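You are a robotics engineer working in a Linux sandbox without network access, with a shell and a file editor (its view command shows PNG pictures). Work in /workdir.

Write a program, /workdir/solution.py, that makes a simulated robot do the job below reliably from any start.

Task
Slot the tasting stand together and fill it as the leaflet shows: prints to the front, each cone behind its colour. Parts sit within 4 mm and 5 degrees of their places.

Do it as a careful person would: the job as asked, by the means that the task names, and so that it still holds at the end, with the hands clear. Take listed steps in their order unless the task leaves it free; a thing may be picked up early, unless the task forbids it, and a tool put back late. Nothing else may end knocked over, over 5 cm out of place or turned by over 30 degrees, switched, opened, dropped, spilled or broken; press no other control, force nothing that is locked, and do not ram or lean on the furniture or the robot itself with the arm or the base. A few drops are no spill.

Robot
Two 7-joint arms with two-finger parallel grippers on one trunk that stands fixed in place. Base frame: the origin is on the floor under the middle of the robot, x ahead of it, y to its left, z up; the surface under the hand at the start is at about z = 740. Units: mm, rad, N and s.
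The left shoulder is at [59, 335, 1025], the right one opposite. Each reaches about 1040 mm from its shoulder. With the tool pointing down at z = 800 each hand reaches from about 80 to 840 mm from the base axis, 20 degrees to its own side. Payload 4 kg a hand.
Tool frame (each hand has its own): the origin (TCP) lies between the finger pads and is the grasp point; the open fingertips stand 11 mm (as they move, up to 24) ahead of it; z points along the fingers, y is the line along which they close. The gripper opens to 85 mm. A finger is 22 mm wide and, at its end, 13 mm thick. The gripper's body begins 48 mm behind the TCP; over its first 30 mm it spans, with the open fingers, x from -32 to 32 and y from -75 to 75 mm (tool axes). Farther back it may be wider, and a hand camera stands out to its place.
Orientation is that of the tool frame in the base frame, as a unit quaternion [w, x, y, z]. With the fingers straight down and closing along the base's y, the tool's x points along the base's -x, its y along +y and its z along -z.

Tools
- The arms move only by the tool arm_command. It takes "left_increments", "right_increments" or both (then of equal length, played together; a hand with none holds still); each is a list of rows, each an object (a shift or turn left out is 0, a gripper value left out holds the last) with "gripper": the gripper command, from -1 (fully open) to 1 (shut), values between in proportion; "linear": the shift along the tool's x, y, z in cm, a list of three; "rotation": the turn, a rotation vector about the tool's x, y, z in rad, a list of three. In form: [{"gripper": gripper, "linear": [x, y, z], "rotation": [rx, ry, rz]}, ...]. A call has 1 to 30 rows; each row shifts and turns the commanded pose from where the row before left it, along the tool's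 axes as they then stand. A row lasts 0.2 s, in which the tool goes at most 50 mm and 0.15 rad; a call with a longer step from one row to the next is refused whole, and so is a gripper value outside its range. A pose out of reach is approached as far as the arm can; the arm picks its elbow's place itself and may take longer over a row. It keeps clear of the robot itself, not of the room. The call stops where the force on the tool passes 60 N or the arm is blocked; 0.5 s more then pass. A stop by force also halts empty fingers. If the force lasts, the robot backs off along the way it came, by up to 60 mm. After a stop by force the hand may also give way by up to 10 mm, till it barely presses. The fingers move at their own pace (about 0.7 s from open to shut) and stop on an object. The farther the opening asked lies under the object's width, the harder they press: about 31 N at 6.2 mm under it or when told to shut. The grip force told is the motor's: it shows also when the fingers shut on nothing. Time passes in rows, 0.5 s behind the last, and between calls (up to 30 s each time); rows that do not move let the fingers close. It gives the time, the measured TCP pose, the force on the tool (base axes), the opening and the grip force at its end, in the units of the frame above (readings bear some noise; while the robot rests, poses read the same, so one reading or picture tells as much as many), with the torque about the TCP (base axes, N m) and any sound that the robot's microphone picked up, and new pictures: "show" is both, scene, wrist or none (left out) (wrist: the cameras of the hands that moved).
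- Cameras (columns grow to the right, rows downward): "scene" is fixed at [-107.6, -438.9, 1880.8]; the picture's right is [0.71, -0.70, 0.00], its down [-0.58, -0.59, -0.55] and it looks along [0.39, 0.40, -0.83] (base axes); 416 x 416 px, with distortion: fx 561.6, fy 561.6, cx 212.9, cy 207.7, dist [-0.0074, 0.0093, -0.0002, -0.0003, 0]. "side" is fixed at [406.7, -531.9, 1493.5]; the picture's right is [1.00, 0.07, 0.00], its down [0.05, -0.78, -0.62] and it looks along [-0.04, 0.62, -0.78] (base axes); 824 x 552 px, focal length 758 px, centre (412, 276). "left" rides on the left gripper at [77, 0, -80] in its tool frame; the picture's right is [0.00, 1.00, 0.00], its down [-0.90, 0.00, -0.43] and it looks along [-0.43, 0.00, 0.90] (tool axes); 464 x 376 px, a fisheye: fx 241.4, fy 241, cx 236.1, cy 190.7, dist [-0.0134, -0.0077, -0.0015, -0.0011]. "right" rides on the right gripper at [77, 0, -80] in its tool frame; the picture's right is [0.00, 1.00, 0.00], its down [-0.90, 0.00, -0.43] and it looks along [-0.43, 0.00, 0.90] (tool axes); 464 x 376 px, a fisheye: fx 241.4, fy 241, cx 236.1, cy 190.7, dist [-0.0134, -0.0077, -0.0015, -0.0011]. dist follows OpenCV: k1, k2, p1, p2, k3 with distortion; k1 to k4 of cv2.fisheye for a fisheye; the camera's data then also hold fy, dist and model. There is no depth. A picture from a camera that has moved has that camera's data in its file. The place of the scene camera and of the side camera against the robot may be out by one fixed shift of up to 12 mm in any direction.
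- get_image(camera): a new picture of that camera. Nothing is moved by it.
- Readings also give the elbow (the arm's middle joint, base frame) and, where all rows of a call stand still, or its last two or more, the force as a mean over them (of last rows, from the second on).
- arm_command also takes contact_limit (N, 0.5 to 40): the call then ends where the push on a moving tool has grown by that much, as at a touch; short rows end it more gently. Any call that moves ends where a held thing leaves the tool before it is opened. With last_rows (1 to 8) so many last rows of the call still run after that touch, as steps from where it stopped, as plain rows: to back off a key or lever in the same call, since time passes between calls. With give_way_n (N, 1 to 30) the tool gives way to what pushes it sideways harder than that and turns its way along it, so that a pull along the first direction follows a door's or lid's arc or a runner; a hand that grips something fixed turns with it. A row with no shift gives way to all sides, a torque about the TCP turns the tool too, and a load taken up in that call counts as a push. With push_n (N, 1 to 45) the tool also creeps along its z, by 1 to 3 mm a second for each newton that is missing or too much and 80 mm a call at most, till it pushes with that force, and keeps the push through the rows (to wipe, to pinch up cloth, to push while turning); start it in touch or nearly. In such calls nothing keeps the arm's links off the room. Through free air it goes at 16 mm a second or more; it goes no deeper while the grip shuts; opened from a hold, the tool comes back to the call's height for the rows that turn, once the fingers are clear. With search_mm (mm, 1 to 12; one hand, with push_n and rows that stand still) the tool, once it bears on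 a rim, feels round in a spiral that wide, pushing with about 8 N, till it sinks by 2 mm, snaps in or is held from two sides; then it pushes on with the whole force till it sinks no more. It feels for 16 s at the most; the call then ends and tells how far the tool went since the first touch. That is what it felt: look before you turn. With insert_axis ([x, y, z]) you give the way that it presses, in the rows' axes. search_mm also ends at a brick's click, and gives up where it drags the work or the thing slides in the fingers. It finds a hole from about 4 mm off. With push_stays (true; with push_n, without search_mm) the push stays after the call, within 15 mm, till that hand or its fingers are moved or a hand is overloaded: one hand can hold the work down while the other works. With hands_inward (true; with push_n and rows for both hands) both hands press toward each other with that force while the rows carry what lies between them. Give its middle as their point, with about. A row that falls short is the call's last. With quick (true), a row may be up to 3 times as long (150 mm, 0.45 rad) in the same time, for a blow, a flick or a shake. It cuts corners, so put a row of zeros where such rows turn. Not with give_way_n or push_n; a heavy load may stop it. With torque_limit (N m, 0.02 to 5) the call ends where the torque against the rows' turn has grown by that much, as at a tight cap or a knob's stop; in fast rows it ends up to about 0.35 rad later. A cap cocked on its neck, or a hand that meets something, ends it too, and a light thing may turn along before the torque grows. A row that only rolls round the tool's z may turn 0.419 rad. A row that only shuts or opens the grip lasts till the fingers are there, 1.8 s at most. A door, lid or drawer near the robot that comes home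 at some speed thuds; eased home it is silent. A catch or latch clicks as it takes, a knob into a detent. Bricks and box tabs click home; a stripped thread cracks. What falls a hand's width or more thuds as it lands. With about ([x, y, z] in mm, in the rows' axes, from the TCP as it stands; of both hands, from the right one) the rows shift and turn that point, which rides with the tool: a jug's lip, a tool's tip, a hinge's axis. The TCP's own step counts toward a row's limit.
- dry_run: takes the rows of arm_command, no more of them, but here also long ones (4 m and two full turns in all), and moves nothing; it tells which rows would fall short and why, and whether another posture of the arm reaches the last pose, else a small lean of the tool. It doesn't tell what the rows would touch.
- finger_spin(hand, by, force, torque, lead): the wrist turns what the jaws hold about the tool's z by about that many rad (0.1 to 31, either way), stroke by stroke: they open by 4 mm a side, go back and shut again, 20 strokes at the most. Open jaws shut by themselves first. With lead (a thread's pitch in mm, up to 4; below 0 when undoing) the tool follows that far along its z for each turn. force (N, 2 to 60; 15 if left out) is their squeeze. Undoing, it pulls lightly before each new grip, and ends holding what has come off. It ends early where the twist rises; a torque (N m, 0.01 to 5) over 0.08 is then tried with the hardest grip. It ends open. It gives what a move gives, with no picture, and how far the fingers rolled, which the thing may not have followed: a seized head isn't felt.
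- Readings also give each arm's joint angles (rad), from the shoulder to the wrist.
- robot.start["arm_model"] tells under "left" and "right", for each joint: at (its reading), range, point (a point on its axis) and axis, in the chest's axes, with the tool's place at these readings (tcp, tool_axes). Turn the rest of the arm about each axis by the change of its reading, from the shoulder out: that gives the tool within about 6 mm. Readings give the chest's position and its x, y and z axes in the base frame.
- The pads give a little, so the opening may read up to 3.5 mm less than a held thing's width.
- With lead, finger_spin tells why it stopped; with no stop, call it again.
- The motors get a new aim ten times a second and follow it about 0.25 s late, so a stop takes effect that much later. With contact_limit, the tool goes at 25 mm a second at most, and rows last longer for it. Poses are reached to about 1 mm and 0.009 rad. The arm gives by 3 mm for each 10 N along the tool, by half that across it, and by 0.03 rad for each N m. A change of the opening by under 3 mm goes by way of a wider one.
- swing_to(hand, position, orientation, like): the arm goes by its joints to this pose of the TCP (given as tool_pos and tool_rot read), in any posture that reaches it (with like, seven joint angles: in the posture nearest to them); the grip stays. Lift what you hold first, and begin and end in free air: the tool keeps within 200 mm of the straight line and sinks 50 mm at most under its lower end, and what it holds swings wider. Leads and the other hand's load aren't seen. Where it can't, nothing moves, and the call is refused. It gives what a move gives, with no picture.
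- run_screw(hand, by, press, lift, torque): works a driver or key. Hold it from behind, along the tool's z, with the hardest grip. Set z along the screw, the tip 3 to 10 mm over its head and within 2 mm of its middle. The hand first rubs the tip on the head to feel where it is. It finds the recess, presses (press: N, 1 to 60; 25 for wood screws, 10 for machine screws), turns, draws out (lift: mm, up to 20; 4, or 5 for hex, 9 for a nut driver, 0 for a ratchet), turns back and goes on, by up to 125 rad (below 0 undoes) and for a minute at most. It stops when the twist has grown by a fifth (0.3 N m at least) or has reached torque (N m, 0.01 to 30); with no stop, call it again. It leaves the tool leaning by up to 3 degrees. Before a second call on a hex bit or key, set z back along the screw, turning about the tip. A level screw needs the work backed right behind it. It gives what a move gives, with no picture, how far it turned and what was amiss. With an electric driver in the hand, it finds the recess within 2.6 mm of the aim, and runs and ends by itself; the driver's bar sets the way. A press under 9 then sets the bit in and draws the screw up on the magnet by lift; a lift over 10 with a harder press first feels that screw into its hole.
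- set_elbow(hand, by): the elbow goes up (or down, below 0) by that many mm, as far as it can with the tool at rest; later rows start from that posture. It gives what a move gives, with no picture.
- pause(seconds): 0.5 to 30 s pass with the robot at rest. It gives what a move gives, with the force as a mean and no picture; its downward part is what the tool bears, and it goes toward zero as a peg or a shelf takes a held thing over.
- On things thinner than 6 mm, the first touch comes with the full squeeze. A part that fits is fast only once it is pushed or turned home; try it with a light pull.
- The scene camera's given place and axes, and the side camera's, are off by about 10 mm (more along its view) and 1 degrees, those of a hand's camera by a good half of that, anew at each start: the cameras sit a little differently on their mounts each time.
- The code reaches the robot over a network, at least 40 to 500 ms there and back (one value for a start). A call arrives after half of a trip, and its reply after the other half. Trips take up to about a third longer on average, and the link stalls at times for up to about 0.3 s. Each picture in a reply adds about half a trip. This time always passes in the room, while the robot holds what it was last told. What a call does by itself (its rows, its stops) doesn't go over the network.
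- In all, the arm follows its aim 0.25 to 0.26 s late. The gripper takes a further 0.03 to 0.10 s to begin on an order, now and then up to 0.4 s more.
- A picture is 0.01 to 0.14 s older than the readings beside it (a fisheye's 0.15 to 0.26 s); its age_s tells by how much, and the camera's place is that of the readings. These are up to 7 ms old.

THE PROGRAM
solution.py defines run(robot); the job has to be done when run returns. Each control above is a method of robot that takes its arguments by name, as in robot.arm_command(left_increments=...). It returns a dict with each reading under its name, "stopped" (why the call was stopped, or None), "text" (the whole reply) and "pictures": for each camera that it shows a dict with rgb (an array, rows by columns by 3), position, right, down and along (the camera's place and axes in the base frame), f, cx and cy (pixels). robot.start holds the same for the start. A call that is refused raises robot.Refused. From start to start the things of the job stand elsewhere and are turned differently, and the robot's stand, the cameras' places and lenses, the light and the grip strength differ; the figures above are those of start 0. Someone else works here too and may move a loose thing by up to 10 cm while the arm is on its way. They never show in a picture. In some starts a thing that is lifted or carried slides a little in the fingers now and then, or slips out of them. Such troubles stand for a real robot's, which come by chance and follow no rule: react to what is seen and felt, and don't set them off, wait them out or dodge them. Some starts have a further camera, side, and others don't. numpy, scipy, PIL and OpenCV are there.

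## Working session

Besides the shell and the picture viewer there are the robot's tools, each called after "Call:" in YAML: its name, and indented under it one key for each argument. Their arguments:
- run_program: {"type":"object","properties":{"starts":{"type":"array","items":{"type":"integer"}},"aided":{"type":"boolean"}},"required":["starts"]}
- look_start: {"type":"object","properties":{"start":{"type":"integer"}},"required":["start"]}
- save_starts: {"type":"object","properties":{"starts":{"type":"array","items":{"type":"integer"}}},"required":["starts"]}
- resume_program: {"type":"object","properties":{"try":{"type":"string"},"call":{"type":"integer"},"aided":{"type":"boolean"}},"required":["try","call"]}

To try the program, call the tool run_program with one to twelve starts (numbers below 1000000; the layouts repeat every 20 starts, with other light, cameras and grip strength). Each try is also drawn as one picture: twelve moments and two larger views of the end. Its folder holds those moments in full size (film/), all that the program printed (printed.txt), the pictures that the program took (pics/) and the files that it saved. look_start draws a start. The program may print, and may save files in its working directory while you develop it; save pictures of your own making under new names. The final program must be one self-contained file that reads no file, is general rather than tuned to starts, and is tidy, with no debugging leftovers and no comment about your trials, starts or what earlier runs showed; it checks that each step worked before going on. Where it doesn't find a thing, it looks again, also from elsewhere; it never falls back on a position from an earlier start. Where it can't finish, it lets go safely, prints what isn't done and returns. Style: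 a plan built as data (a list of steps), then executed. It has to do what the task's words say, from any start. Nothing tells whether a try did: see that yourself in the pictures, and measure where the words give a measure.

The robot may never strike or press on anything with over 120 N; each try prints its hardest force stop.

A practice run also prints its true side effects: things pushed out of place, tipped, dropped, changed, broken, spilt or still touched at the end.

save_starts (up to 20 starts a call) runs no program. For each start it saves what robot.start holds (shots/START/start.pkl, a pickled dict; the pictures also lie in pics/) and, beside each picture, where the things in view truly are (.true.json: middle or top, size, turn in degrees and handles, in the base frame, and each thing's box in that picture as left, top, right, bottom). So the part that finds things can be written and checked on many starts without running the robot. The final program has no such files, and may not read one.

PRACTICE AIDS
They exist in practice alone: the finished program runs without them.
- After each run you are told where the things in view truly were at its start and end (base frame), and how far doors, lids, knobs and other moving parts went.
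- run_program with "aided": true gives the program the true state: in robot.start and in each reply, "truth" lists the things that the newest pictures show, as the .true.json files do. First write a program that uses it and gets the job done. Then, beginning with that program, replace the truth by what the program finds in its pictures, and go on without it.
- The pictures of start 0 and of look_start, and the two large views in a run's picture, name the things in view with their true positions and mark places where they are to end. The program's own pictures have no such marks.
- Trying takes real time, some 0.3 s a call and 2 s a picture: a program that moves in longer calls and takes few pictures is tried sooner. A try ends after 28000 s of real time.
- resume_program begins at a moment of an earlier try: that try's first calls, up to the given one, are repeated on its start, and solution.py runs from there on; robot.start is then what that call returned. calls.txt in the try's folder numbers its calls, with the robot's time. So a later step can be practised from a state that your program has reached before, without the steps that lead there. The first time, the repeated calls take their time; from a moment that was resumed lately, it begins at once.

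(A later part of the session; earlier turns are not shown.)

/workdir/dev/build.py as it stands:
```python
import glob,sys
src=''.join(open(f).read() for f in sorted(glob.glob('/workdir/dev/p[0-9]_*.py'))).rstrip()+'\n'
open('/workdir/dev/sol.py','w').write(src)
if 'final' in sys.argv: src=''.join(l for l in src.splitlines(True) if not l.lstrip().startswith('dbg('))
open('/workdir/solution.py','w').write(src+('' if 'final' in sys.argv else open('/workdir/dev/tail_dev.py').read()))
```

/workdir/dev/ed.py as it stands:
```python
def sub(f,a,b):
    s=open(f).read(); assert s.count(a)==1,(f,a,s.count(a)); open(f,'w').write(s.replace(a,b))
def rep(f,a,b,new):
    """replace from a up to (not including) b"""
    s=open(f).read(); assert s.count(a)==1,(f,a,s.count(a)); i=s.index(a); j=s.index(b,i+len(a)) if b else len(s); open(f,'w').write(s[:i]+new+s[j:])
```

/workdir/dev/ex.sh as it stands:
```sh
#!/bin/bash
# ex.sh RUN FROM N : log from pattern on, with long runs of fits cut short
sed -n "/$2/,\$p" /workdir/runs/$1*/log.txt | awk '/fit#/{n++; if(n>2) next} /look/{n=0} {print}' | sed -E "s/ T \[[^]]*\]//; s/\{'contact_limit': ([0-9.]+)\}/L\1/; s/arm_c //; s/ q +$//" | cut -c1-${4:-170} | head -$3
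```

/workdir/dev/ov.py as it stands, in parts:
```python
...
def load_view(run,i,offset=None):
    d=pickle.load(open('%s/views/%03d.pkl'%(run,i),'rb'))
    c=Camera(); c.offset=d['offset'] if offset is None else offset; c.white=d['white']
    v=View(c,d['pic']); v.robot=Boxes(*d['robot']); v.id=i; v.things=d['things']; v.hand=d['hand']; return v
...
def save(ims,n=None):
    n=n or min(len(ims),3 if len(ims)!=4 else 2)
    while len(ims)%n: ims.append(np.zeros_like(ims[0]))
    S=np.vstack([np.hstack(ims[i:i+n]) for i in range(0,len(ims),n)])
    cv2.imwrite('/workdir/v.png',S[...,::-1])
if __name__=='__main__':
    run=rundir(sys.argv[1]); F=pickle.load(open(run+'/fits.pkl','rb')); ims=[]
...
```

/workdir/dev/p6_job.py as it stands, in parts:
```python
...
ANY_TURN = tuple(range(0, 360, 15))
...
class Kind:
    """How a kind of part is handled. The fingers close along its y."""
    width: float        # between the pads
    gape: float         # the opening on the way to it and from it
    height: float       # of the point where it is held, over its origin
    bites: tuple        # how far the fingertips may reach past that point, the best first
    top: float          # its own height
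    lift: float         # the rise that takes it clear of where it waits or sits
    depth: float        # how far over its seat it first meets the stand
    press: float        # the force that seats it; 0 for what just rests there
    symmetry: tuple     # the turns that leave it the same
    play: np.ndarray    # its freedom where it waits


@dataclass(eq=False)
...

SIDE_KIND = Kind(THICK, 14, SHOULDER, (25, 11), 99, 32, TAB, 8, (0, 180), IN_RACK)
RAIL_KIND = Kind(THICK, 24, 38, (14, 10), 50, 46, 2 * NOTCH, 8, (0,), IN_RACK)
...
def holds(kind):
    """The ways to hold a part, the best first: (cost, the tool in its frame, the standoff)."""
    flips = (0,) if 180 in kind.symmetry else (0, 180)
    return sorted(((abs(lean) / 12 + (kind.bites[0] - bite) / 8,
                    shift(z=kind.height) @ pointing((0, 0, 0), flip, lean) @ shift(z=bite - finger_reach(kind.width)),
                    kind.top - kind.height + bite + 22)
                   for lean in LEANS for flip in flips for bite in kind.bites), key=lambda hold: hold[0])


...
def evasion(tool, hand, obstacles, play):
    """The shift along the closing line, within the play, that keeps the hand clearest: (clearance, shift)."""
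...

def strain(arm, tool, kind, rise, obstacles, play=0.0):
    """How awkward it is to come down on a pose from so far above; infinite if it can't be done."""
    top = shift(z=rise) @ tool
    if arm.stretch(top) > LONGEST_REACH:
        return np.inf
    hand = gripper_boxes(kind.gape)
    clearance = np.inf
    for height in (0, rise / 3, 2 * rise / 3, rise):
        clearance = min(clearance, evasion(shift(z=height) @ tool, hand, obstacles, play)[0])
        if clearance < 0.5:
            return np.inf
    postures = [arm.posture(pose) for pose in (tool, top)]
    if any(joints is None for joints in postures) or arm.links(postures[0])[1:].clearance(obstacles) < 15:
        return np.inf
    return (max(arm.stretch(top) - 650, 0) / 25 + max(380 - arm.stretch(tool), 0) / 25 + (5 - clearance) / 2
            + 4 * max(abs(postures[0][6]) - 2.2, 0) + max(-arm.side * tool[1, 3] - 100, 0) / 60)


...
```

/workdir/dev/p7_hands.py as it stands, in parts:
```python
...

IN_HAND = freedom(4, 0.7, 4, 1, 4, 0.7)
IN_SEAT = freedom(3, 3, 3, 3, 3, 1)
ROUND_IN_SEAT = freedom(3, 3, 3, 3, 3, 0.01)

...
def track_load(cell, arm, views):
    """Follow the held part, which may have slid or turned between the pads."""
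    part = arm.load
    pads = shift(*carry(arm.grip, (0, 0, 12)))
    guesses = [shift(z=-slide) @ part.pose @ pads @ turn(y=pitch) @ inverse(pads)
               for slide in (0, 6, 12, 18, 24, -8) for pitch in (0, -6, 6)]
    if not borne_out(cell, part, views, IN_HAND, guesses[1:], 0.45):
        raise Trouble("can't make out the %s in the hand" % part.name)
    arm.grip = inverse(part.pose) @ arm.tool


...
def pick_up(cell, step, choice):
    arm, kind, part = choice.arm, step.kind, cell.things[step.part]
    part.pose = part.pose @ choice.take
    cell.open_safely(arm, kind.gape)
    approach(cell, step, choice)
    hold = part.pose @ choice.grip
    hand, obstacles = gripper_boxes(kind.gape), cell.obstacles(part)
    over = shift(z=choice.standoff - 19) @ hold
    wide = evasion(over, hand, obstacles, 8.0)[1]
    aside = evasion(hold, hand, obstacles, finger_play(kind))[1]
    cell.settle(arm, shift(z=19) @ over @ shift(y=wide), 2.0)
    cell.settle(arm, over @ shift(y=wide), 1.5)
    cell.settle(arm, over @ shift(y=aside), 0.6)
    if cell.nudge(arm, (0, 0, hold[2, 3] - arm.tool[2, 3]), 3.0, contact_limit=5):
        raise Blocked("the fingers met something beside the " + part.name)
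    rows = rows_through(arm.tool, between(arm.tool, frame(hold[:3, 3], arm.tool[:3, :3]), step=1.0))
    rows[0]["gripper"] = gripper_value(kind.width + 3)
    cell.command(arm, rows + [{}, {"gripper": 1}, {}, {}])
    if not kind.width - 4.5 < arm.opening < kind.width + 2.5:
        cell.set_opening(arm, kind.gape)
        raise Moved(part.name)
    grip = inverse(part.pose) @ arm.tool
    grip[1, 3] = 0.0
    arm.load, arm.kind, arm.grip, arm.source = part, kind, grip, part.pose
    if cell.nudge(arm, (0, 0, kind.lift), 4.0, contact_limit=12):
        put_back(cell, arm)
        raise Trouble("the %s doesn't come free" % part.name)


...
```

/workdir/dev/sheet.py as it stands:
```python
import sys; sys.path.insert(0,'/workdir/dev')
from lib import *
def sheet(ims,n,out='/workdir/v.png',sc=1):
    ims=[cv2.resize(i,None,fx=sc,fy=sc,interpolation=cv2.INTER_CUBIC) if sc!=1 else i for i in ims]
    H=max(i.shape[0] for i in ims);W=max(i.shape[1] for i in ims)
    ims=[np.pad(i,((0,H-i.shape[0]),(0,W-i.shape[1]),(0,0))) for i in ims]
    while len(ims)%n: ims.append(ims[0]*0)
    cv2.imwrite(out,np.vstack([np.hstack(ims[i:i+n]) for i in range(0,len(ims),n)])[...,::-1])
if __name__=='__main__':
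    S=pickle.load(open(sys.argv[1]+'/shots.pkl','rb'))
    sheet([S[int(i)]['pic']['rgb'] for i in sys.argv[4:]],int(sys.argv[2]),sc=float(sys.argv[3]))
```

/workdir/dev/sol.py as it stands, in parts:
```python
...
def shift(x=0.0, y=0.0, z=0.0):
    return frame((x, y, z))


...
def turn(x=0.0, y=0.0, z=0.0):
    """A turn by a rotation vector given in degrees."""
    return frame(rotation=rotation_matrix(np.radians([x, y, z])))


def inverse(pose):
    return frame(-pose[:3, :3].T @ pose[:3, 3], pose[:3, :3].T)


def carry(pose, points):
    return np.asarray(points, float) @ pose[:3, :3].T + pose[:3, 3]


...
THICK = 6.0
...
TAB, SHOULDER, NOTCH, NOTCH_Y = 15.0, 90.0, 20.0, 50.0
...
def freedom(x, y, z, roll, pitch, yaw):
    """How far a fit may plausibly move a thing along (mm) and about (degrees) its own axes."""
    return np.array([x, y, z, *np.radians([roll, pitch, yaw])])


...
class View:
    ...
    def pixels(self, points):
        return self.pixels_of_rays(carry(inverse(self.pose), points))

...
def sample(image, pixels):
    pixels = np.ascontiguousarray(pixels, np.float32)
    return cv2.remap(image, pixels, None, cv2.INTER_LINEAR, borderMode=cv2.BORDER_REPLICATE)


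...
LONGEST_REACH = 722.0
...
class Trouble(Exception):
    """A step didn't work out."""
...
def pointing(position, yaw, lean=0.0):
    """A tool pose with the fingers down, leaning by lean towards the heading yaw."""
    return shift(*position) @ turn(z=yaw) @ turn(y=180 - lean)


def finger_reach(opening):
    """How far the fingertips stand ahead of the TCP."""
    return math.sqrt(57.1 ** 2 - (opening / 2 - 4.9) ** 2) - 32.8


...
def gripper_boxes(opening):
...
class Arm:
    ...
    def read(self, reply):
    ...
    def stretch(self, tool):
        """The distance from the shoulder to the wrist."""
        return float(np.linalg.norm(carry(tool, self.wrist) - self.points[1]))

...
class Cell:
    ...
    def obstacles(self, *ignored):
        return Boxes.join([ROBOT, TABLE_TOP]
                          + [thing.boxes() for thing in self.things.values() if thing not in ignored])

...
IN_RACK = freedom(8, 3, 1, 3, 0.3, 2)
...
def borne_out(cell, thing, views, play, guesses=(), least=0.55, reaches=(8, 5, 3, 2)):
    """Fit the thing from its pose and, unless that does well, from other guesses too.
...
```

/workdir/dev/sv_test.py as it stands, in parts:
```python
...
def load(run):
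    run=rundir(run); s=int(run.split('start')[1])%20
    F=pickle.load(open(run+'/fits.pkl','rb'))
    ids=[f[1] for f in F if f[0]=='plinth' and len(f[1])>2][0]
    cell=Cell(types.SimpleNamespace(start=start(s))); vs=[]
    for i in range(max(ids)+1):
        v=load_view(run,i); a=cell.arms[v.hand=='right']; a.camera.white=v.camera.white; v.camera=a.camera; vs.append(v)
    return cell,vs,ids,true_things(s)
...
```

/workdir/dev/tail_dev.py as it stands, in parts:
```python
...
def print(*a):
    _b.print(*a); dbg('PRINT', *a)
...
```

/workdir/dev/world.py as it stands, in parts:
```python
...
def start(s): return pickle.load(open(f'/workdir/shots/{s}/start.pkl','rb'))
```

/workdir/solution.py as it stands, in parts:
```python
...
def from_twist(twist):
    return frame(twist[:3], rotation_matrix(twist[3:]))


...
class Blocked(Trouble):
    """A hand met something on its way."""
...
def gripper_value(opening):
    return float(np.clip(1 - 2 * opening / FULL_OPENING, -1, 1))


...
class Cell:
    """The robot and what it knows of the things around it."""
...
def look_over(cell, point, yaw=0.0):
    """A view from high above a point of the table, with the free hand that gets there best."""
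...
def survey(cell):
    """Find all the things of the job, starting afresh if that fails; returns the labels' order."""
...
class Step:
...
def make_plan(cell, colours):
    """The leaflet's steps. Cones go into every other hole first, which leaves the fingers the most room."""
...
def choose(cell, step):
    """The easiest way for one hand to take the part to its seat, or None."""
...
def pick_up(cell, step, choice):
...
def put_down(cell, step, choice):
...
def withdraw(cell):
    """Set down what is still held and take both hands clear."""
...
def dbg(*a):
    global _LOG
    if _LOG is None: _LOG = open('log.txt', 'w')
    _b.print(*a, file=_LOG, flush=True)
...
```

View /workdir/v.png

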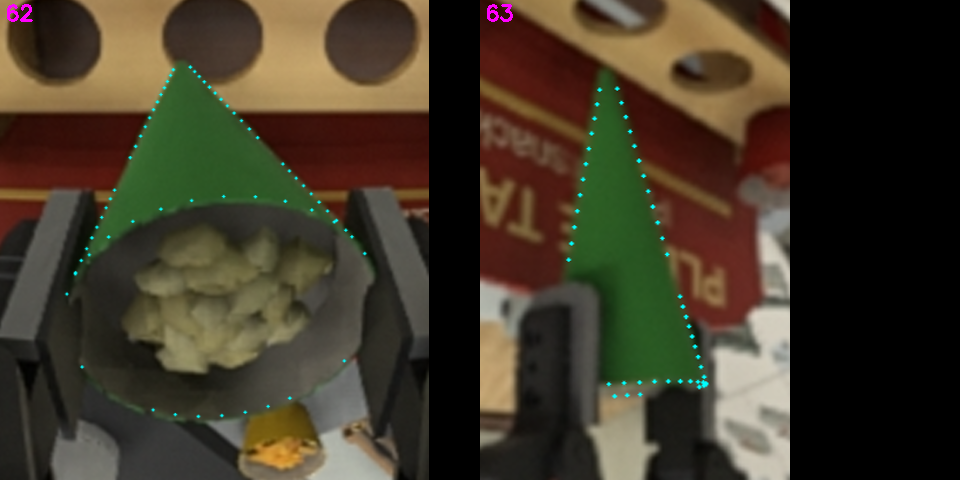

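```bash
cd /workdir/dev; export OMP_NUM_THREADS=1; mkdir -p bak/016 && cp p[0-9]_*.py bak/016/; python3 - <<'E'
from ed import *
f='p6_job.py'
sub(f,"""    play: np.ndarray    # its freedom where it waits
""","""    play: np.ndarray    # its freedom where it waits
    aside: float = 0.0  # of the point where it is held, along its x
""")
sub(f,"SIDE_KIND = Kind(THICK, 14, SHOULDER, (25, 11), 99, 32, TAB, 8, (0, 180), IN_RACK)","SIDE_KIND = Kind(THICK, 14, SHOULDER, (24, 15), SHOULDER, 32, TAB, 8, (0, 180), IN_RACK, -28)")
sub(f,"""    return sorted(((abs(lean) / 12 + (kind.bites[0] - bite) / 8,
                    shift(z=kind.height) @ pointing((0, 0, 0), flip, lean) @ shift(z=bite - finger_reach(kind.width)),
""","""    return sorted(((abs(lean) / 12 + (kind.bites[0] - bite) / 8,
                    pointing((kind.aside, 0, kind.height), flip, lean) @ shift(z=bite - finger_reach(kind.width)),
""")
rep(f,"def strain(","    postures = [",'''def strain(arm, tool, kind, rise, obstacles, play=0.0):
    """How awkward it is to come down on a pose from so far above; infinite if it can't be done.

    Where the fingers have play, they may as a last resort edge a loose neighbour aside by as much.
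    """
    top = shift(z=rise) @ tool
    if arm.stretch(top) > LONGEST_REACH:
        return np.inf
    hand = gripper_boxes(kind.gape)
    clearance = np.inf
    for height in (0, rise / 3, 2 * rise / 3, rise):
        clearance = min(clearance, evasion(shift(z=height) @ tool, hand, obstacles, play)[0])
        if clearance < 0.5 - min(2 * play, 4.5):
            return np.inf
''')
sub(f,"""    return (max(arm.stretch(top) - 650, 0) / 25 + max(380 - arm.stretch(tool), 0) / 25 + (5 - clearance) / 2
            + 4""","""    return (max(arm.stretch(top) - 650, 0) / 25 + max(380 - arm.stretch(tool), 0) / 25
            + (5 - clearance) / 2 + 30 * (clearance < 0.5)
            + 4""")
f='p7_hands.py'
sub(f,"IN_HAND = freedom(4, 0.7, 4, 1, 4, 0.7)\n","IN_HAND = freedom(4, 0.7, 4, 1, 4, 0.7)\nROUND_IN_HAND = freedom(8, 8, 4, 4, 4, 0.01)\n")
rep(f,"    part = arm.load\n    pads =","        raise Trouble(\"can't make out",'''    part, is_round = arm.load, arm.kind.symmetry is ANY_TURN
    pads = shift(*carry(arm.grip, (0, 0, 12)))
    slides, rolls = ((0, 10), (0, -8, 8)) if is_round else ((0, 6, 12, 18, 24, -8), (0,))
    guesses = [shift(z=-slide) @ part.pose @ pads @ turn(x=roll, y=pitch) @ inverse(pads)
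               for slide in slides for roll in rolls for pitch in (0, -7, 7)]
    if not borne_out(cell, part, views, ROUND_IN_HAND if is_round else IN_HAND, guesses[1:], 0.5):
''')
sub(f,"    wide = evasion(over, hand, obstacles, 8.0)[1]\n","    wide = evasion(over, hand, cell.obstacles(), 8.0)[1]\n")
E
python3 build.py; cd /workdir; grep -h -A3 -E "^look" runs/016_*/log.txt | grep -E "fit#.* (cone|pot) " | head -0; python3 - <<'E'
import glob,re,numpy as np,collections
# support of the in-hand fits (the fit just before each 'off' line)
D=collections.defaultdict(list)
for f in sorted(glob.glob('/workdir/runs/01[456]_*/log.txt')):
    L=open(f).read().split('\n'); step=None; cur=[]
    for l in L:
        if l.startswith('STEP'): step=l[5:]
        if l.startswith('look'): cur=[]
        if 'fit#' in l and step and step in l:
            s=[(float(a),int(b)) for a,b in re.findall(r'(\d\.\d\d)/(\d+)',l)]
            cur.append(sum(a*b for a,b in s)/max(sum(b for a,b in s),20))
        if l.startswith('   off') and cur: D[step.split()[-1] if 'shelf' not in step else 'shelf'].append((max(cur),f.split('/')[3]))
for k,v in D.items():
    v.sort(); print(k,len(v),[(round(a,2),b[4:]) for a,b in v[:7]],'med',round(v[len(v)//2][0],2))
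E
```

```text
board 180 [(0.69, 'start36'), (0.75, 'start38'), (0.78, 'start36'), (0.78, 'start36'), (0.8, 'start36'), (0.81, 'start24'), (0.81, 'start37')] med 0.89
rail 54 [(0.68, 'start38'), (0.71, 'start27'), (0.73, 'start32'), (0.74, 'start24'), (0.78, 'start32'), (0.78, 'start24'), (0.78, 'start38')] med 0.88
shelf 54 [(0.67, 'start35'), (0.7, 'start26'), (0.7, 'start35'), (0.7, 'start24'), (0.72, 'start26'), (0.73, 'start24'), (0.74, 'start140')] med 0.85
cone 222 [(0.46, 'start300011'), (0.46, 'start300011'), (0.47, 'start300011'), (0.47, 'start300011'), (0.47, 'start300011'), (0.49, 'start300011'), (0.49, 'start300011')] med 0.84
pot 90 [(0.61, 'start28'), (0.61, 'start38'), (0.62, 'start24'), (0.63, 'start38'), (0.65, 'start39'), (0.67, 'start910026'), (0.67, 'start37')] med 0.77
```

```bash
cd /workdir; dev/ex.sh 016_start20 "STEP label" 26 260 | tail -12; dev/ex.sh 016_start140 "STEP front" 22 260 | tail -9; cat runs/016_start20/calls.txt | sed -n 100,106p | cut -c1-200
```

```text
#99 283s l 3 L6 [405.7, 293.7, 823.5] F [0.0, -0.1, 0.0] w 23.6 0.0
#100 286s l 12 L5 [405.9, 294.0, 794.8] F [-0.7, 0.5, 0.3] w 23.6 0.0 q [-0.3, 0.6, -0.5, 2.2, 0.6, 0.5, 0.6] 
#101 288s l 5  [405.7, 292.9, 795.0] F [-0.1, 0.3, 0.9] w 6.0 30.9
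#102 291s l 14 L12 [406.1, 292.9, 840.0] F [-1.3, 1.0, 0.0] w 6.0 30.9 q [-0.4, 0.5, -0.6, 2.1, 0.5, 0.7, 0.7] 
#103 305s r 24  [290.0, -639.4, 1089.9] F [0.0, -0.1, 0.5] w 85.1 0.0 q [-1.0, 0.2, -0.1, 1.5, 0.0, 1.4, 0.0] 
#104 307s l 19  [401.8, 256.0, 961.8] F [0.3, -1.1, -0.8] w 0.0 26.4 q [-0.4, 0.3, -0.8, 1.9, 0.2, 1.0, 0.9] stopped in row 7 (left hand): the held thing left the tool; the commanded pose is now the measured one
TROUBLE Lost('the label rail slipped out of the hand')
   choice left 1.1 [-0.  0. -1.] 48
#105 309s l 2  [401.8, 256.6, 961.6] F [-0.2, 0.1, 0.6] w 24.1 0.0
#106 310s l 4  [405.7, 293.1, 920.2] F [-0.4, -1.0, 1.6] w 24.1 0.1
#107 311s l 2  [405.7, 293.1, 920.3] F [0.2, 0.5, 0.7] w 24.1 0.2
look 31 left [405.7 293.2 920.1|-75.0 t0.5]
#42 153s l 3 L6 [443.8, 304.6, 871.9] F [-0.1, -0.2, -0.1] w 13.6 0.0
#43 155s l 3 L6 [444.8, 303.7, 872.1] F [-0.1, 0.7, 0.1] w 13.6 0.1
#44 157s l 3 L6 [444.8, 303.7, 872.1] F [-0.2, 0.5, 0.1] w 13.6 0.0
#45 158s l 3 L6 [443.7, 304.8, 871.8] F [-0.5, 0.5, 0.3] w 13.6 0.1
#46 162s l 15 L5 [442.7, 304.8, 834.9] F [1.0, -0.2, 0.3] w 13.6 0.1 q [-0.2, 0.5, -0.3, 2.0, 0.3, 0.7, 1.0] 
#47 165s l 8  [447.2, 302.5, 835.7] F [0.3, 0.1, -0.7] w 5.9 22.1
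#48 168s l 10 L12 [446.9, 303.1, 867.4] F [0.1, 0.7, -0.4] w 5.9 22.3 q [-0.2, 0.5, -0.4, 2.0, 0.2, 0.8, 1.0] 
#49 181s r 23  [289.1, -639.8, 1090.9] F [0.0, -0.5, -0.2] w 85.0 0.2 q [-1.1, 0.2, -0.2, 1.5, 0.0, 1.4, 0.0] 
#50 184s l 26  [446.3, 264.7, 1015.7] F [-0.3, -1.7, 0.6] w 0.1 18.5 q [-0.2, 0.3, -0.4, 1.7, 0.1, 1.2, 0.9] stopped in row 8 (left hand): the held thing left the tool; the commanded pose is now the measured one
100 286.0 s arm_command
101 288.0 s arm_command
102 291.4 s arm_command
103 305.2 s arm_command
104 307.2 s arm_command
105 308.8 s arm_command
106 310.2 s arm_command
```

```bash
cd /workdir/dev; cat > hook_drop.py <<'E'

# ==== practice only: let a carried part fall, as a stand-in for a slip
import random as _random
_RNG = _random.Random()
_DROPS = {}
_command = Cell.command
def _command2(self, arm, rows, **options):
    if arm.load and _DROPS.get(arm.load.name) and not options and len(rows) > 6 and 'linear' in rows[0]:
        want, pose = _DROPS[arm.load.name], arm.tool
        for k, row in enumerate(rows):
            if 'linear' in row: pose = pose @ from_twist(np.r_[np.array(row['linear']) * 10, row['rotation']])
            if np.linalg.norm((pose @ inverse(arm.grip) - arm.source)[:3, 3]) > want or k == len(rows) - 3:
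                break
        del _DROPS[arm.load.name]
        dbg('DROP', arm.load.name, want, (pose @ inverse(arm.grip) - arm.source)[:3, 3])
        rows = [dict(r) for r in rows[:min(k + 2, 28)]]
        rows[min(k, len(rows) - 1)]['gripper'] = gripper_value(arm.kind.width + 14)
        rows += [{}, {'gripper': 1}]
        _command(self, arm, rows); raise Blocked('no drop')
    return _command(self, arm, rows, **options)
Cell.command = _command2
E
cat > hook_stats.py <<'E'
def _run(robot):
    cell = Cell(robot); _RNG.seed(repr(robot.start['left_tool_pos']))
    plan = make_plan(cell, survey(cell))
    for step in (plan[_RNG.choice((0, 2))], plan[3], plan[5 + _RNG.randrange(4)], plan[9]):
        dbg('STEP', step.part)
        _DROPS[step.part] = _RNG.uniform(110, 220)
        try:
            choice = choose(cell, step) or choose(cell, Step(step.part, step.kind, step.halts[0]))
            pick_up(cell, step, choice); put_down(cell, step, choice)
        except Trouble as e: dbg('TROUBLE', repr(e))
        p = cell.things[step.part].pose[:3, 3]
        cell.things[step.part].pose = shift(0, 0, -2000)
        try:
            v = look_over(cell, p[:2]); dbg('LANDED', step.part, [x.id for x in v], p)
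        except Trouble as e: dbg('TROUBLE', repr(e))
    withdraw(cell)
E
python3 - <<'E'
s=open('/workdir/dev/build.py').read()
s+="""
for a in sys.argv[1:]:
    if a.startswith('hook_'): open('/workdir/solution.py','a').write(open('/workdir/dev/'+a+'.py').read())
"""
open('/workdir/dev/build.py','w').write(s)
E
python3 build.py hook_drop hook_stats; tail -5 ../solution.py
```

```text
        cell.things[step.part].pose = shift(0, 0, -2000)
        try:
            v = look_over(cell, p[:2]); dbg('LANDED', step.part, [x.id for x in v], p)
        except Trouble as e: dbg('TROUBLE', repr(e))
    withdraw(cell)
```

Call:
run_program:
  starts: [1,2,3,4,5,7,9,11]

```text
start 1: the program ran to its end; ended at 329 s after 104 calls; force stops 0; side effects: none; picture: runs/017_start1/film.png
truly, at the start (base frame, mm): stand plinth middle [550.0, -31.0, 752.0], turned -84.0 degrees; side board middle [539.0, 325.0, 795.0], turned -83.0 degrees; side board middle [581.0, 330.0, 795.0], turned -83.0 degrees; label rail middle [497.0, 320.0, 771.0], turned -83.0 degrees; sign board middle [622.0, 335.0, 813.0], turned -83.0 degrees; cone shelf middle [377.0, 233.0, 757.0], turned -102.0 degrees; red sample cone middle [544.0, -280.0, 806.0], turned -96.0 degrees; yellow sample cone middle [392.0, -264.0, 806.0], turned -96.0 degrees; green sample cone middle [619.0, -287.0, 806.0], turned -96.0 degrees; blue sample cone middle [468.0, -272.0, 806.0], turned -96.0 degrees; toothpick pot middle [404.0, -19.0, 769.0], turned 77.0 degrees; board rest middle [560.0, 328.0, 752.0], turned -83.0 degrees; shelf rest middle [377.0, 233.0, 747.0], turned -102.0 degrees; cone carrier middle [506.0, -276.0, 782.0], turned -96.0 degrees; seed jar middle [421.0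, 500.0, 763.0], turned -90.0 degrees; jar lid middle [521.0, 500.0, 746.0], turned 90.0 degrees
truly, at the end (base frame, mm): stand plinth middle [550.0, -31.0, 752.0], turned -84.0 degrees; side board middle [537.0, 338.0, 795.0], turned -83.0 degrees; side board middle [581.0, 330.0, 795.0], turned -83.0 degrees; label rail middle [497.0, 320.0, 771.0], turned -83.0 degrees; sign board middle [622.0, 335.0, 813.0], turned -83.0 degrees; cone shelf middle [404.0, 199.0, 754.0], turned -118.0 degrees; red sample cone middle [543.0, -279.0, 806.0], turned -96.0 degrees; yellow sample cone middle [392.0, -264.0, 806.0], turned -96.0 degrees; green sample cone middle [619.0, -288.0, 806.0], turned -95.0 degrees; blue sample cone middle [468.0, -272.0, 806.0], turned -96.0 degrees; toothpick pot middle [415.0, -49.0, 754.0], turned -128.0 degrees; pink snack pot middle [380.0, 610.0, 765.0], turned -88.0 degrees; red snack pot middle [380.0, 723.0, 765.0], turned -87.0 degrees; red scrap tray middle [389.0, -725.0, 751.0], turned -90.0 degrees; seed jar middle [421.0, 500.0, 763.0], turned -90.0 degrees; press arm middle [566.0, -595.0, 827.0], turned -90.0 degrees

start 2: the program ran to its end; ended at 358 s after 107 calls; force stops 0; side effects: none; picture: runs/017_start2/film.png
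truly, at the start (base frame, mm): stand plinth middle [403.0, -38.0, 752.0], turned -88.0 degrees; side board middle [416.0, 313.0, 795.0], turned -101.0 degrees; side board middle [458.0, 305.0, 795.0], turned -101.0 degrees; label rail middle [375.0, 320.0, 771.0], turned -101.0 degrees; sign board middle [499.0, 297.0, 813.0], turned -101.0 degrees; cone shelf middle [256.0, 296.0, 757.0], turned -89.0 degrees; red sample cone middle [439.0, -255.0, 806.0], turned -94.0 degrees; yellow sample cone middle [288.0, -244.0, 806.0], turned -94.0 degrees; green sample cone middle [515.0, -261.0, 806.0], turned -94.0 degrees; blue sample cone middle [364.0, -250.0, 806.0], turned -94.0 degrees; toothpick pot middle [274.0, -112.0, 769.0], turned 26.0 degrees; leaflet middle [679.0, -125.0, 873.0], turned -86.0 degrees; cone carrier middle [402.0, -253.0, 782.0], turned -94.0 degrees; board rest middle [437.0, 309.0, 752.0], turned -101.0 degrees; shelf rest middle [256.0, 296.0, 747.0], turned -89.0 degrees; cover knob middle [506.0, 500.0, 753.0], turned 90.0 degrees
truly, at the end (base frame, mm): stand plinth middle [403.0, -38.0, 752.0], turned -88.0 degrees; side board middle [446.0, 299.0, 795.0], turned -102.0 degrees; side board middle [461.0, 304.0, 795.0], turned -101.0 degrees; label rail middle [375.0, 320.0, 771.0], turned -101.0 degrees; sign board middle [499.0, 297.0, 813.0], turned -101.0 degrees; cone shelf middle [287.0, 253.0, 757.0], turned -92.0 degrees; red sample cone middle [439.0, -256.0, 806.0], turned -94.0 degrees; yellow sample cone middle [357.0, -69.0, 776.0], turned -14.0 degrees; green sample cone middle [515.0, -261.0, 806.0], turned -94.0 degrees; blue sample cone middle [364.0, -250.0, 806.0], turned -94.0 degrees; toothpick pot middle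 [284.0, -64.0, 754.0], turned 80.0 degrees; press arm middle [466.0, -595.0, 827.0], turned -90.0 degrees; pink snack pot middle [280.0, 610.0, 765.0], turned -88.0 degrees; red snack pot middle [280.0, 723.0, 765.0], turned -87.0 degrees; cloth cover middle [466.0, -610.0, 798.0], turned -90.0 degrees; teal snack pot middle [393.0, 610.0, 765.0], turned -94.0 degrees

start 3: the program ran to its end; ended at 303 s after 102 calls; force stops 0; side effects: none; picture: runs/017_start3/film.png
truly, at the start (base frame, mm): stand plinth middle [580.0, -62.0, 752.0], turned -86.0 degrees; side board middle [571.0, 259.0, 795.0], turned -83.0 degrees; side board middle [612.0, 265.0, 795.0], turned -83.0 degrees; label rail middle [529.0, 254.0, 771.0], turned -83.0 degrees; sign board middle [654.0, 270.0, 813.0], turned -83.0 degrees; cone shelf middle [429.0, 227.0, 757.0], turned -87.0 degrees; red sample cone middle [596.0, -308.0, 806.0], turned -98.0 degrees; yellow sample cone middle [446.0, -288.0, 806.0], turned -98.0 degrees; green sample cone middle [672.0, -318.0, 806.0], turned -98.0 degrees; blue sample cone middle [521.0, -298.0, 806.0], turned -98.0 degrees; toothpick pot middle [391.0, -54.0, 769.0], turned -167.0 degrees; cone carrier middle [559.0, -303.0, 782.0], turned -98.0 degrees; shelf rest middle [429.0, 227.0, 747.0], turned -87.0 degrees; board rest middle [592.0, 262.0, 752.0], turned -83.0 degrees; leaflet middle [835.0, -142.0, 873.0], turned -92.0 degrees; burnt heating bar middle [436.0, -495.0, 756.0], turned -90.0 degrees
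truly, at the end (base frame, mm): stand plinth middle [580.0, -62.0, 752.0], turned -86.0 degrees; side board middle [573.0, 260.0, 795.0], turned -83.0 degrees; side board middle [612.0, 265.0, 795.0], turned -83.0 degrees; label rail middle [555.0, 159.0, 767.0], turned -81.0 degrees; sign board middle [653.0, 270.0, 813.0], turned -83.0 degrees; cone shelf middle [498.0, 143.0, 760.0], turned -77.0 degrees; red sample cone middle [596.0, -307.0, 806.0], turned -98.0 degrees; yellow sample cone middle [445.0, -287.0, 806.0], turned -98.0 degrees; green sample cone middle [671.0, -318.0, 806.0], turned -98.0 degrees; blue sample cone middle [521.0, -297.0, 806.0], turned -98.0 degrees; toothpick pot middle [480.0, -111.0, 769.0], turned -55.0 degrees; red snack pot middle [430.0, 673.0, 765.0], turned -87.0 degrees; pink snack pot middle [430.0, 560.0, 765.0], turned -88.0 degrees; blue snack pot middle [430.0, 784.0, 765.0], turned -94.0 degrees; burnt heating bar middle [436.0, -495.0, 756.0], turned -90.0 degrees; red scrap tray middle [439.0, -775.0, 751.0], turned -90.0 degrees

start 4: the program ran to its end; ended at 369 s after 108 calls; force stops 0; side effects: none; picture: runs/017_start4/film.png
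truly, at the start (base frame, mm): stand plinth middle [502.0, -74.0, 752.0], turned -98.0 degrees; side board middle [482.0, 262.0, 795.0], turned -92.0 degrees; side board middle [524.0, 261.0, 795.0], turned -92.0 degrees; label rail middle [440.0, 263.0, 771.0], turned -92.0 degrees; sign board middle [566.0, 259.0, 813.0], turned -92.0 degrees; cone shelf middle [321.0, 263.0, 757.0], turned -81.0 degrees; red sample cone middle [467.0, -315.0, 806.0], turned -93.0 degrees; yellow sample cone middle [316.0, -308.0, 806.0], turned -93.0 degrees; green sample cone middle [543.0, -318.0, 806.0], turned -93.0 degrees; blue sample cone middle [392.0, -312.0, 806.0], turned -93.0 degrees; toothpick pot middle [323.0, -132.0, 769.0], turned 104.0 degrees; board rest middle [503.0, 261.0, 752.0], turned -92.0 degrees; cone carrier middle [430.0, -313.0, 782.0], turned -93.0 degrees; shelf rest middle [321.0, 263.0, 747.0], turned -81.0 degrees; cover knob middle [556.0, 450.0, 753.0], turned 90.0 degrees; leaflet middle [742.0, -43.0, 873.0], turned -88.0 degrees
truly, at the end (base frame, mm): stand plinth middle [502.0, -75.0, 752.0], turned -98.0 degrees; side board middle [485.0, 262.0, 795.0], turned -92.0 degrees; side board middle [524.0, 260.0, 795.0], turned -92.0 degrees; label rail middle [452.0, 164.0, 781.0], turned -94.0 degrees; sign board middle [566.0, 259.0, 813.0], turned -92.0 degrees; cone shelf middle [318.0, 263.0, 757.0], turned -76.0 degrees; red sample cone middle [467.0, -315.0, 806.0], turned -93.0 degrees; yellow sample cone middle [442.0, -292.0, 757.0], turned -118.0 degrees; green sample cone middle [543.0, -318.0, 806.0], turned -93.0 degrees; blue sample cone middle [392.0, -311.0, 806.0], turned -93.0 degrees; toothpick pot middle [445.0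, -94.0, 778.0], turned 123.0 degrees; red snack pot middle [330.0, 673.0, 765.0], turned -87.0 degrees; pink snack pot middle [330.0, 560.0, 765.0], turned -88.0 degrees; press arm middle [516.0, -645.0, 827.0], turned -90.0 degrees; blue snack pot middle [330.0, 784.0, 765.0], turned -94.0 degrees; burnt heating bar middle [336.0, -495.0, 756.0], turned -90.0 degrees

start 5: the program ran to its end; ended at 319 s after 104 calls; force stops 0; side effects: none; picture: runs/017_start5/film.png
truly, at the start (base frame, mm): stand plinth middle [580.0, -11.0, 752.0], turned -88.0 degrees; side board middle [516.0, 288.0, 795.0], turned -82.0 degrees; side board middle [557.0, 294.0, 795.0], turned -82.0 degrees; label rail middle [474.0, 282.0, 771.0], turned -82.0 degrees; sign board middle [599.0, 299.0, 813.0], turned -82.0 degrees; cone shelf middle [370.0, 212.0, 757.0], turned -101.0 degrees; red sample cone middle [568.0, -278.0, 806.0], turned -96.0 degrees; yellow sample cone middle [417.0, -263.0, 806.0], turned -96.0 degrees; green sample cone middle [644.0, -285.0, 806.0], turned -96.0 degrees; blue sample cone middle [492.0, -271.0, 806.0], turned -96.0 degrees; toothpick pot middle [432.0, -51.0, 769.0], turned 36.0 degrees; board rest middle [537.0, 291.0, 752.0], turned -82.0 degrees; shelf rest middle [370.0, 212.0, 747.0], turned -101.0 degrees; cone carrier middle [530.0, -274.0, 782.0], turned -96.0 degrees; seed jar middle [421.0, 500.0, 763.0], turned -90.0 degrees; jar lid middle [521.0, 500.0, 746.0], turned 90.0 degrees
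truly, at the end (base frame, mm): stand plinth middle [580.0, -11.0, 752.0], turned -88.0 degrees; side board middle [502.0, 314.0, 781.0], turned -82.0 degrees; side board middle [557.0, 294.0, 795.0], turned -82.0 degrees; label rail middle [475.0, 282.0, 771.0], turned -82.0 degrees; sign board middle [599.0, 299.0, 813.0], turned -82.0 degrees; cone shelf middle [360.0, 211.0, 757.0], turned -101.0 degrees; red sample cone middle [568.0, -278.0, 806.0], turned -96.0 degrees; yellow sample cone middle [417.0, -263.0, 806.0], turned -101.0 degrees; green sample cone middle [644.0, -285.0, 806.0], turned -96.0 degrees; blue sample cone middle [493.0, -270.0, 806.0], turned -96.0 degrees; toothpick pot middle [437.0, -53.0, 769.0], turned 33.0 degrees; pink snack pot middle [380.0, 610.0, 765.0], turned -88.0 degrees; red snack pot middle [380.0, 722.0, 765.0], turned -87.0 degrees; red scrap tray middle [389.0, -725.0, 751.0], turned -90.0 degrees; press arm middle [566.0, -595.0, 827.0], turned -90.0 degrees; seed jar middle [421.0, 500.0, 763.0], turned -90.0 degrees

start 7: the program ran to its end; ended at 384 s after 103 calls; force stops 0; side effects: none; picture: runs/017_start7/film.png
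truly, at the start (base frame, mm): stand plinth middle [516.0, 12.0, 752.0], turned -92.0 degrees; side board middle [503.0, 362.0, 795.0], turned -98.0 degrees; side board middle [545.0, 356.0, 795.0], turned -98.0 degrees; label rail middle [462.0, 368.0, 771.0], turned -98.0 degrees; sign board middle [586.0, 350.0, 813.0], turned -98.0 degrees; cone shelf middle [315.0, 297.0, 757.0], turned -99.0 degrees; red sample cone middle [460.0, -223.0, 806.0], turned -85.0 degrees; yellow sample cone middle [309.0, -236.0, 806.0], turned -85.0 degrees; green sample cone middle [536.0, -216.0, 806.0], turned -85.0 degrees; blue sample cone middle [385.0, -230.0, 806.0], turned -85.0 degrees; toothpick pot middle [307.0, -3.0, 769.0], turned -169.0 degrees; cone carrier middle [423.0, -226.0, 782.0], turned -85.0 degrees; board rest middle [524.0, 359.0, 752.0], turned -98.0 degrees; shelf rest middle [315.0, 297.0, 747.0], turned -99.0 degrees; leaflet middle [738.0, 4.0, 873.0], turned -92.0 degrees; burnt heating bar middle [336.0, -395.0, 756.0], turned -90.0 degrees
truly, at the end (base frame, mm): stand plinth middle [516.0, 12.0, 752.0], turned -92.0 degrees; side board middle [504.0, 361.0, 795.0], turned -98.0 degrees; side board middle [543.0, 356.0, 795.0], turned -98.0 degrees; label rail middle [424.0, 369.0, 747.0], turned -98.0 degrees; sign board middle [585.0, 350.0, 813.0], turned -98.0 degrees; cone shelf middle [352.0, 227.0, 752.0], turned -99.0 degrees; red sample cone middle [460.0, -223.0, 806.0], turned -85.0 degrees; yellow sample cone middle [438.0, -151.0, 752.0], turned 38.0 degrees; green sample cone middle [536.0, -216.0, 806.0], turned -85.0 degrees; blue sample cone middle [384.0, -229.0, 806.0], turned -85.0 degrees; toothpick pot middle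 [359.0, 9.0, 754.0], turned 100.0 degrees; pink snack pot middle [330.0, 660.0, 765.0], turned -88.0 degrees; red scrap tray middle [339.0, -675.0, 751.0], turned -90.0 degrees; seed jar middle [371.0, 550.0, 763.0], turned -90.0 degrees; press arm middle [516.0, -545.0, 827.0], turned -90.0 degrees; red snack pot middle [330.0, 773.0, 765.0], turned -87.0 degrees

start 9: the program ran to its end; ended at 325 s after 107 calls; force stops 0; side effects: none; picture: runs/017_start9/film.png
truly, at the start (base frame, mm): stand plinth middle [477.0, 5.0, 752.0], turned -15.0 degrees; side board middle [506.0, 279.0, 795.0], turned -80.0 degrees; side board middle [547.0, 286.0, 795.0], turned -80.0 degrees; label rail middle [465.0, 271.0, 771.0], turned -80.0 degrees; sign board middle [589.0, 293.0, 813.0], turned -80.0 degrees; cone shelf middle [314.0, 298.0, 757.0], turned -83.0 degrees; red sample cone middle [464.0, -211.0, 806.0], turned -98.0 degrees; yellow sample cone middle [313.0, -191.0, 806.0], turned -98.0 degrees; green sample cone middle [539.0, -221.0, 806.0], turned -98.0 degrees; blue sample cone middle [389.0, -201.0, 806.0], turned -98.0 degrees; toothpick pot middle [432.0, -358.0, 769.0], turned 11.0 degrees; cone carrier middle [426.0, -206.0, 782.0], turned -98.0 degrees; board rest middle [527.0, 282.0, 752.0], turned -80.0 degrees; leaflet middle [747.0, 13.0, 873.0], turned -89.0 degrees; shelf rest middle [314.0, 298.0, 747.0], turned -83.0 degrees; burnt heating bar middle [336.0, -445.0, 756.0], turned -90.0 degrees
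truly, at the end (base frame, mm): stand plinth middle [477.0, 5.0, 752.0], turned -15.0 degrees; side board middle [507.0, 279.0, 795.0], turned -80.0 degrees; side board middle [546.0, 286.0, 795.0], turned -80.0 degrees; label rail middle [447.0, 160.0, 759.0], turned -58.0 degrees; sign board middle [587.0, 293.0, 813.0], turned -80.0 degrees; cone shelf middle [312.0, 298.0, 757.0], turned -86.0 degrees; red sample cone middle [463.0, -211.0, 806.0], turned -97.0 degrees; yellow sample cone middle [313.0, -191.0, 806.0], turned -97.0 degrees; green sample cone middle [539.0, -221.0, 806.0], turned -97.0 degrees; blue sample cone middle [520.0, -108.0, 776.0], turned 95.0 degrees; toothpick pot middle [593.0, -132.0, 754.0], turned -100.0 degrees; pink snack pot middle [330.0, 610.0, 765.0], turned -88.0 degrees; red snack pot middle [330.0, 723.0, 765.0], turned -87.0 degrees; press arm middle [516.0, -595.0, 827.0], turned -90.0 degrees; red scrap tray middle [339.0, -725.0, 751.0], turned -90.0 degrees; teal snack pot middle [443.0, 610.0, 765.0], turned -94.0 degrees

start 11: the program ran to its end; ended at 383 s after 112 calls; force stops 0; side effects: none; picture: runs/017_start11/film.png
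truly, at the start (base frame, mm): stand plinth middle [414.0, -80.0, 752.0], turned 146.0 degrees; side board middle [437.0, 246.0, 795.0], turned -100.0 degrees; side board middle [478.0, 239.0, 795.0], turned -100.0 degrees; label rail middle [395.0, 253.0, 771.0], turned -100.0 degrees; sign board middle [520.0, 232.0, 813.0], turned -100.0 degrees; cone shelf middle [271.0, 249.0, 757.0], turned -86.0 degrees; red sample cone middle [439.0, -285.0, 806.0], turned -90.0 degrees; yellow sample cone middle [287.0, -285.0, 806.0], turned -90.0 degrees; green sample cone middle [515.0, -285.0, 806.0], turned -90.0 degrees; blue sample cone middle [363.0, -285.0, 806.0], turned -90.0 degrees; toothpick pot middle [399.0, -414.0, 769.0], turned -33.0 degrees; cone carrier middle [401.0, -285.0, 782.0], turned -90.0 degrees; thumb nut middle [466.0, -544.0, 803.0], turned -90.0 degrees; leaflet middle [695.0, -70.0, 873.0], turned -90.0 degrees; press arm middle [466.0, -645.0, 827.0], turned -90.0 degrees; burnt heating bar middle [286.0, -495.0, 756.0], turned -90.0 degrees
truly, at the end (base frame, mm): stand plinth middle [414.0, -80.0, 752.0], turned 146.0 degrees; side board middle [438.0, 246.0, 795.0], turned -100.0 degrees; side board middle [476.0, 240.0, 795.0], turned -100.0 degrees; label rail middle [359.0, 261.0, 747.0], turned -100.0 degrees; sign board middle [518.0, 233.0, 813.0], turned -100.0 degrees; cone shelf middle [322.0, 125.0, 759.0], turned -126.0 degrees; red sample cone middle [439.0, -285.0, 806.0], turned -90.0 degrees; yellow sample cone middle [287.0, -285.0, 806.0], turned -90.0 degrees; green sample cone middle [515.0, -285.0, 806.0], turned -90.0 degrees; blue sample cone middle [339.0, -77.0, 776.0], turned -92.0 degrees; toothpick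 pot middle [398.0, -290.0, 854.0], turned -17.0 degrees; press arm middle [466.0, -645.0, 827.0], turned -90.0 degrees; red snack pot middle [280.0, 673.0, 765.0], turned -87.0 degrees; cloth cover middle [466.0, -660.0, 798.0], turned -90.0 degrees; pink snack pot middle [280.0, 560.0, 765.0], turned -88.0 degrees; thumb nut middle [466.0, -544.0, 803.0], turned -90.0 degrees
```

```bash
cd /workdir/dev; export OMP_NUM_THREADS=1; cat > landed.py <<'E'
from ov import *
import re
def tiles(prefix,which,size=400,half=190):
    out=[]
    for run in sorted(glob.glob('/workdir/runs/%s_*'%prefix),key=lambda r:int(r.split('start')[1])):
        for l in open(run+'/log.txt'):
            m=re.match(r'LANDED (.*) \[(\d+)\] \[(.*)\]',l)
            if m and any(w in m[1] for w in which):
                v=load_view(run,int(m[2])); p=np.array(m[3].split(),float)
                us=np.linspace(half,-half,size); pts=np.stack(np.broadcast_arrays(p[0]+us[:,None],p[1]+us[None],765.),-1)
                im=np.clip(sample(v.rgb,v.pixels(pts.reshape(-1,3)).reshape(size,size,2)),0,255).astype(np.uint8)
                cv2.putText(im,run.split('start')[1]+' v'+m[2],(5,20),0,0.6,(255,0,255),2); out.append(im)
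    return out
if __name__=='__main__': save(tiles(sys.argv[1],sys.argv[2:]),4)
E
python3 landed.py 017 board rail; cp ../v.png ../v1.png; python3 landed.py 017 shelf; grep -h -E "DROP|TROUBLE" ../runs/017_*/log.txt | grep -v Lost | cut -c1-90 | head -40
```

```text
DROP front side board 111.04054000755559 [  0.13   1.26 122.42]
DROP cone shelf 178.67616241220816 [ 27.16 -37.54 175.71]
DROP green cone 126.70431200623072 [ -1.39   0.66 145.3 ]
DROP toothpick pot 212.552681565604 [ 87.89 -88.64  49.11]
DROP label rail 149.74576698025186 [ -0.54  -0.18 165.89]
DROP cone shelf 215.29172731337215 [  50.28 -129.5   176.92]
DROP blue cone 206.8766010031208 [-18.89 176.79 114.35]
DROP toothpick pot 217.9131510871203 [ -1.58 142.4  176.73]
DROP front side board 196.67728079817738 [ -0.81 -85.23 178.55]
DROP cone shelf 183.13735025584762 [ 25.54 -51.3  175.77]
DROP yellow cone 211.1237606551715 [ 71.92 129.36 174.28]
DROP toothpick pot 184.7914779967257 [67.18  0.52 48.87]
DROP label rail 199.73316210883965 [   7.77 -116.95  170.52]
DROP cone shelf 205.76848472582498 [ 55.7  -95.89 176.45]
DROP yellow cone 174.615201243549 [  0.38   0.17 175.7 ]
DROP toothpick pot 199.77413199473452 [ 87.55 -57.18 172.32]
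DROP label rail 199.63839835849012 [  10.41 -111.56  170.29]
DROP cone shelf 168.4181421335207 [ -1.11  -0.25 176.  ]
DROP yellow cone 215.80079133013675 [ 87.46 108.33 174.32]
DROP toothpick pot 200.6848963795077 [105.99  -3.57  50.06]
DROP front side board 171.00332822793965 [  0.16  -0.08 182.2 ]
DROP cone shelf 162.89781182430107 [  0.07  -0.03 174.7 ]
DROP yellow cone 172.92196125185131 [  0.45   0.04 173.9 ]
DROP toothpick pot 141.45653294671294 [  0.95   0.12 149.91]
DROP label rail 119.52959833184411 [  0.13  -0.01 135.4 ]
DROP cone shelf 202.54845339128246 [ 67.72 -87.63 177.01]
DROP yellow cone 193.41247517702175 [ 61.09  72.89 173.8 ]
DROP toothpick pot 201.92904911949967 [118.11 -44.18 171.1 ]
DROP label rail 207.43899027821828 [   2.52 -118.9   170.9 ]
DROP cone shelf 131.29954884884813 [  0.01  -0.22 143.72]
DROP blue cone 201.98480448728856 [ 77.75  93.37 174.56]
DROP toothpick pot 219.1547921215012 [ 47.81 139.97 175.05]
```

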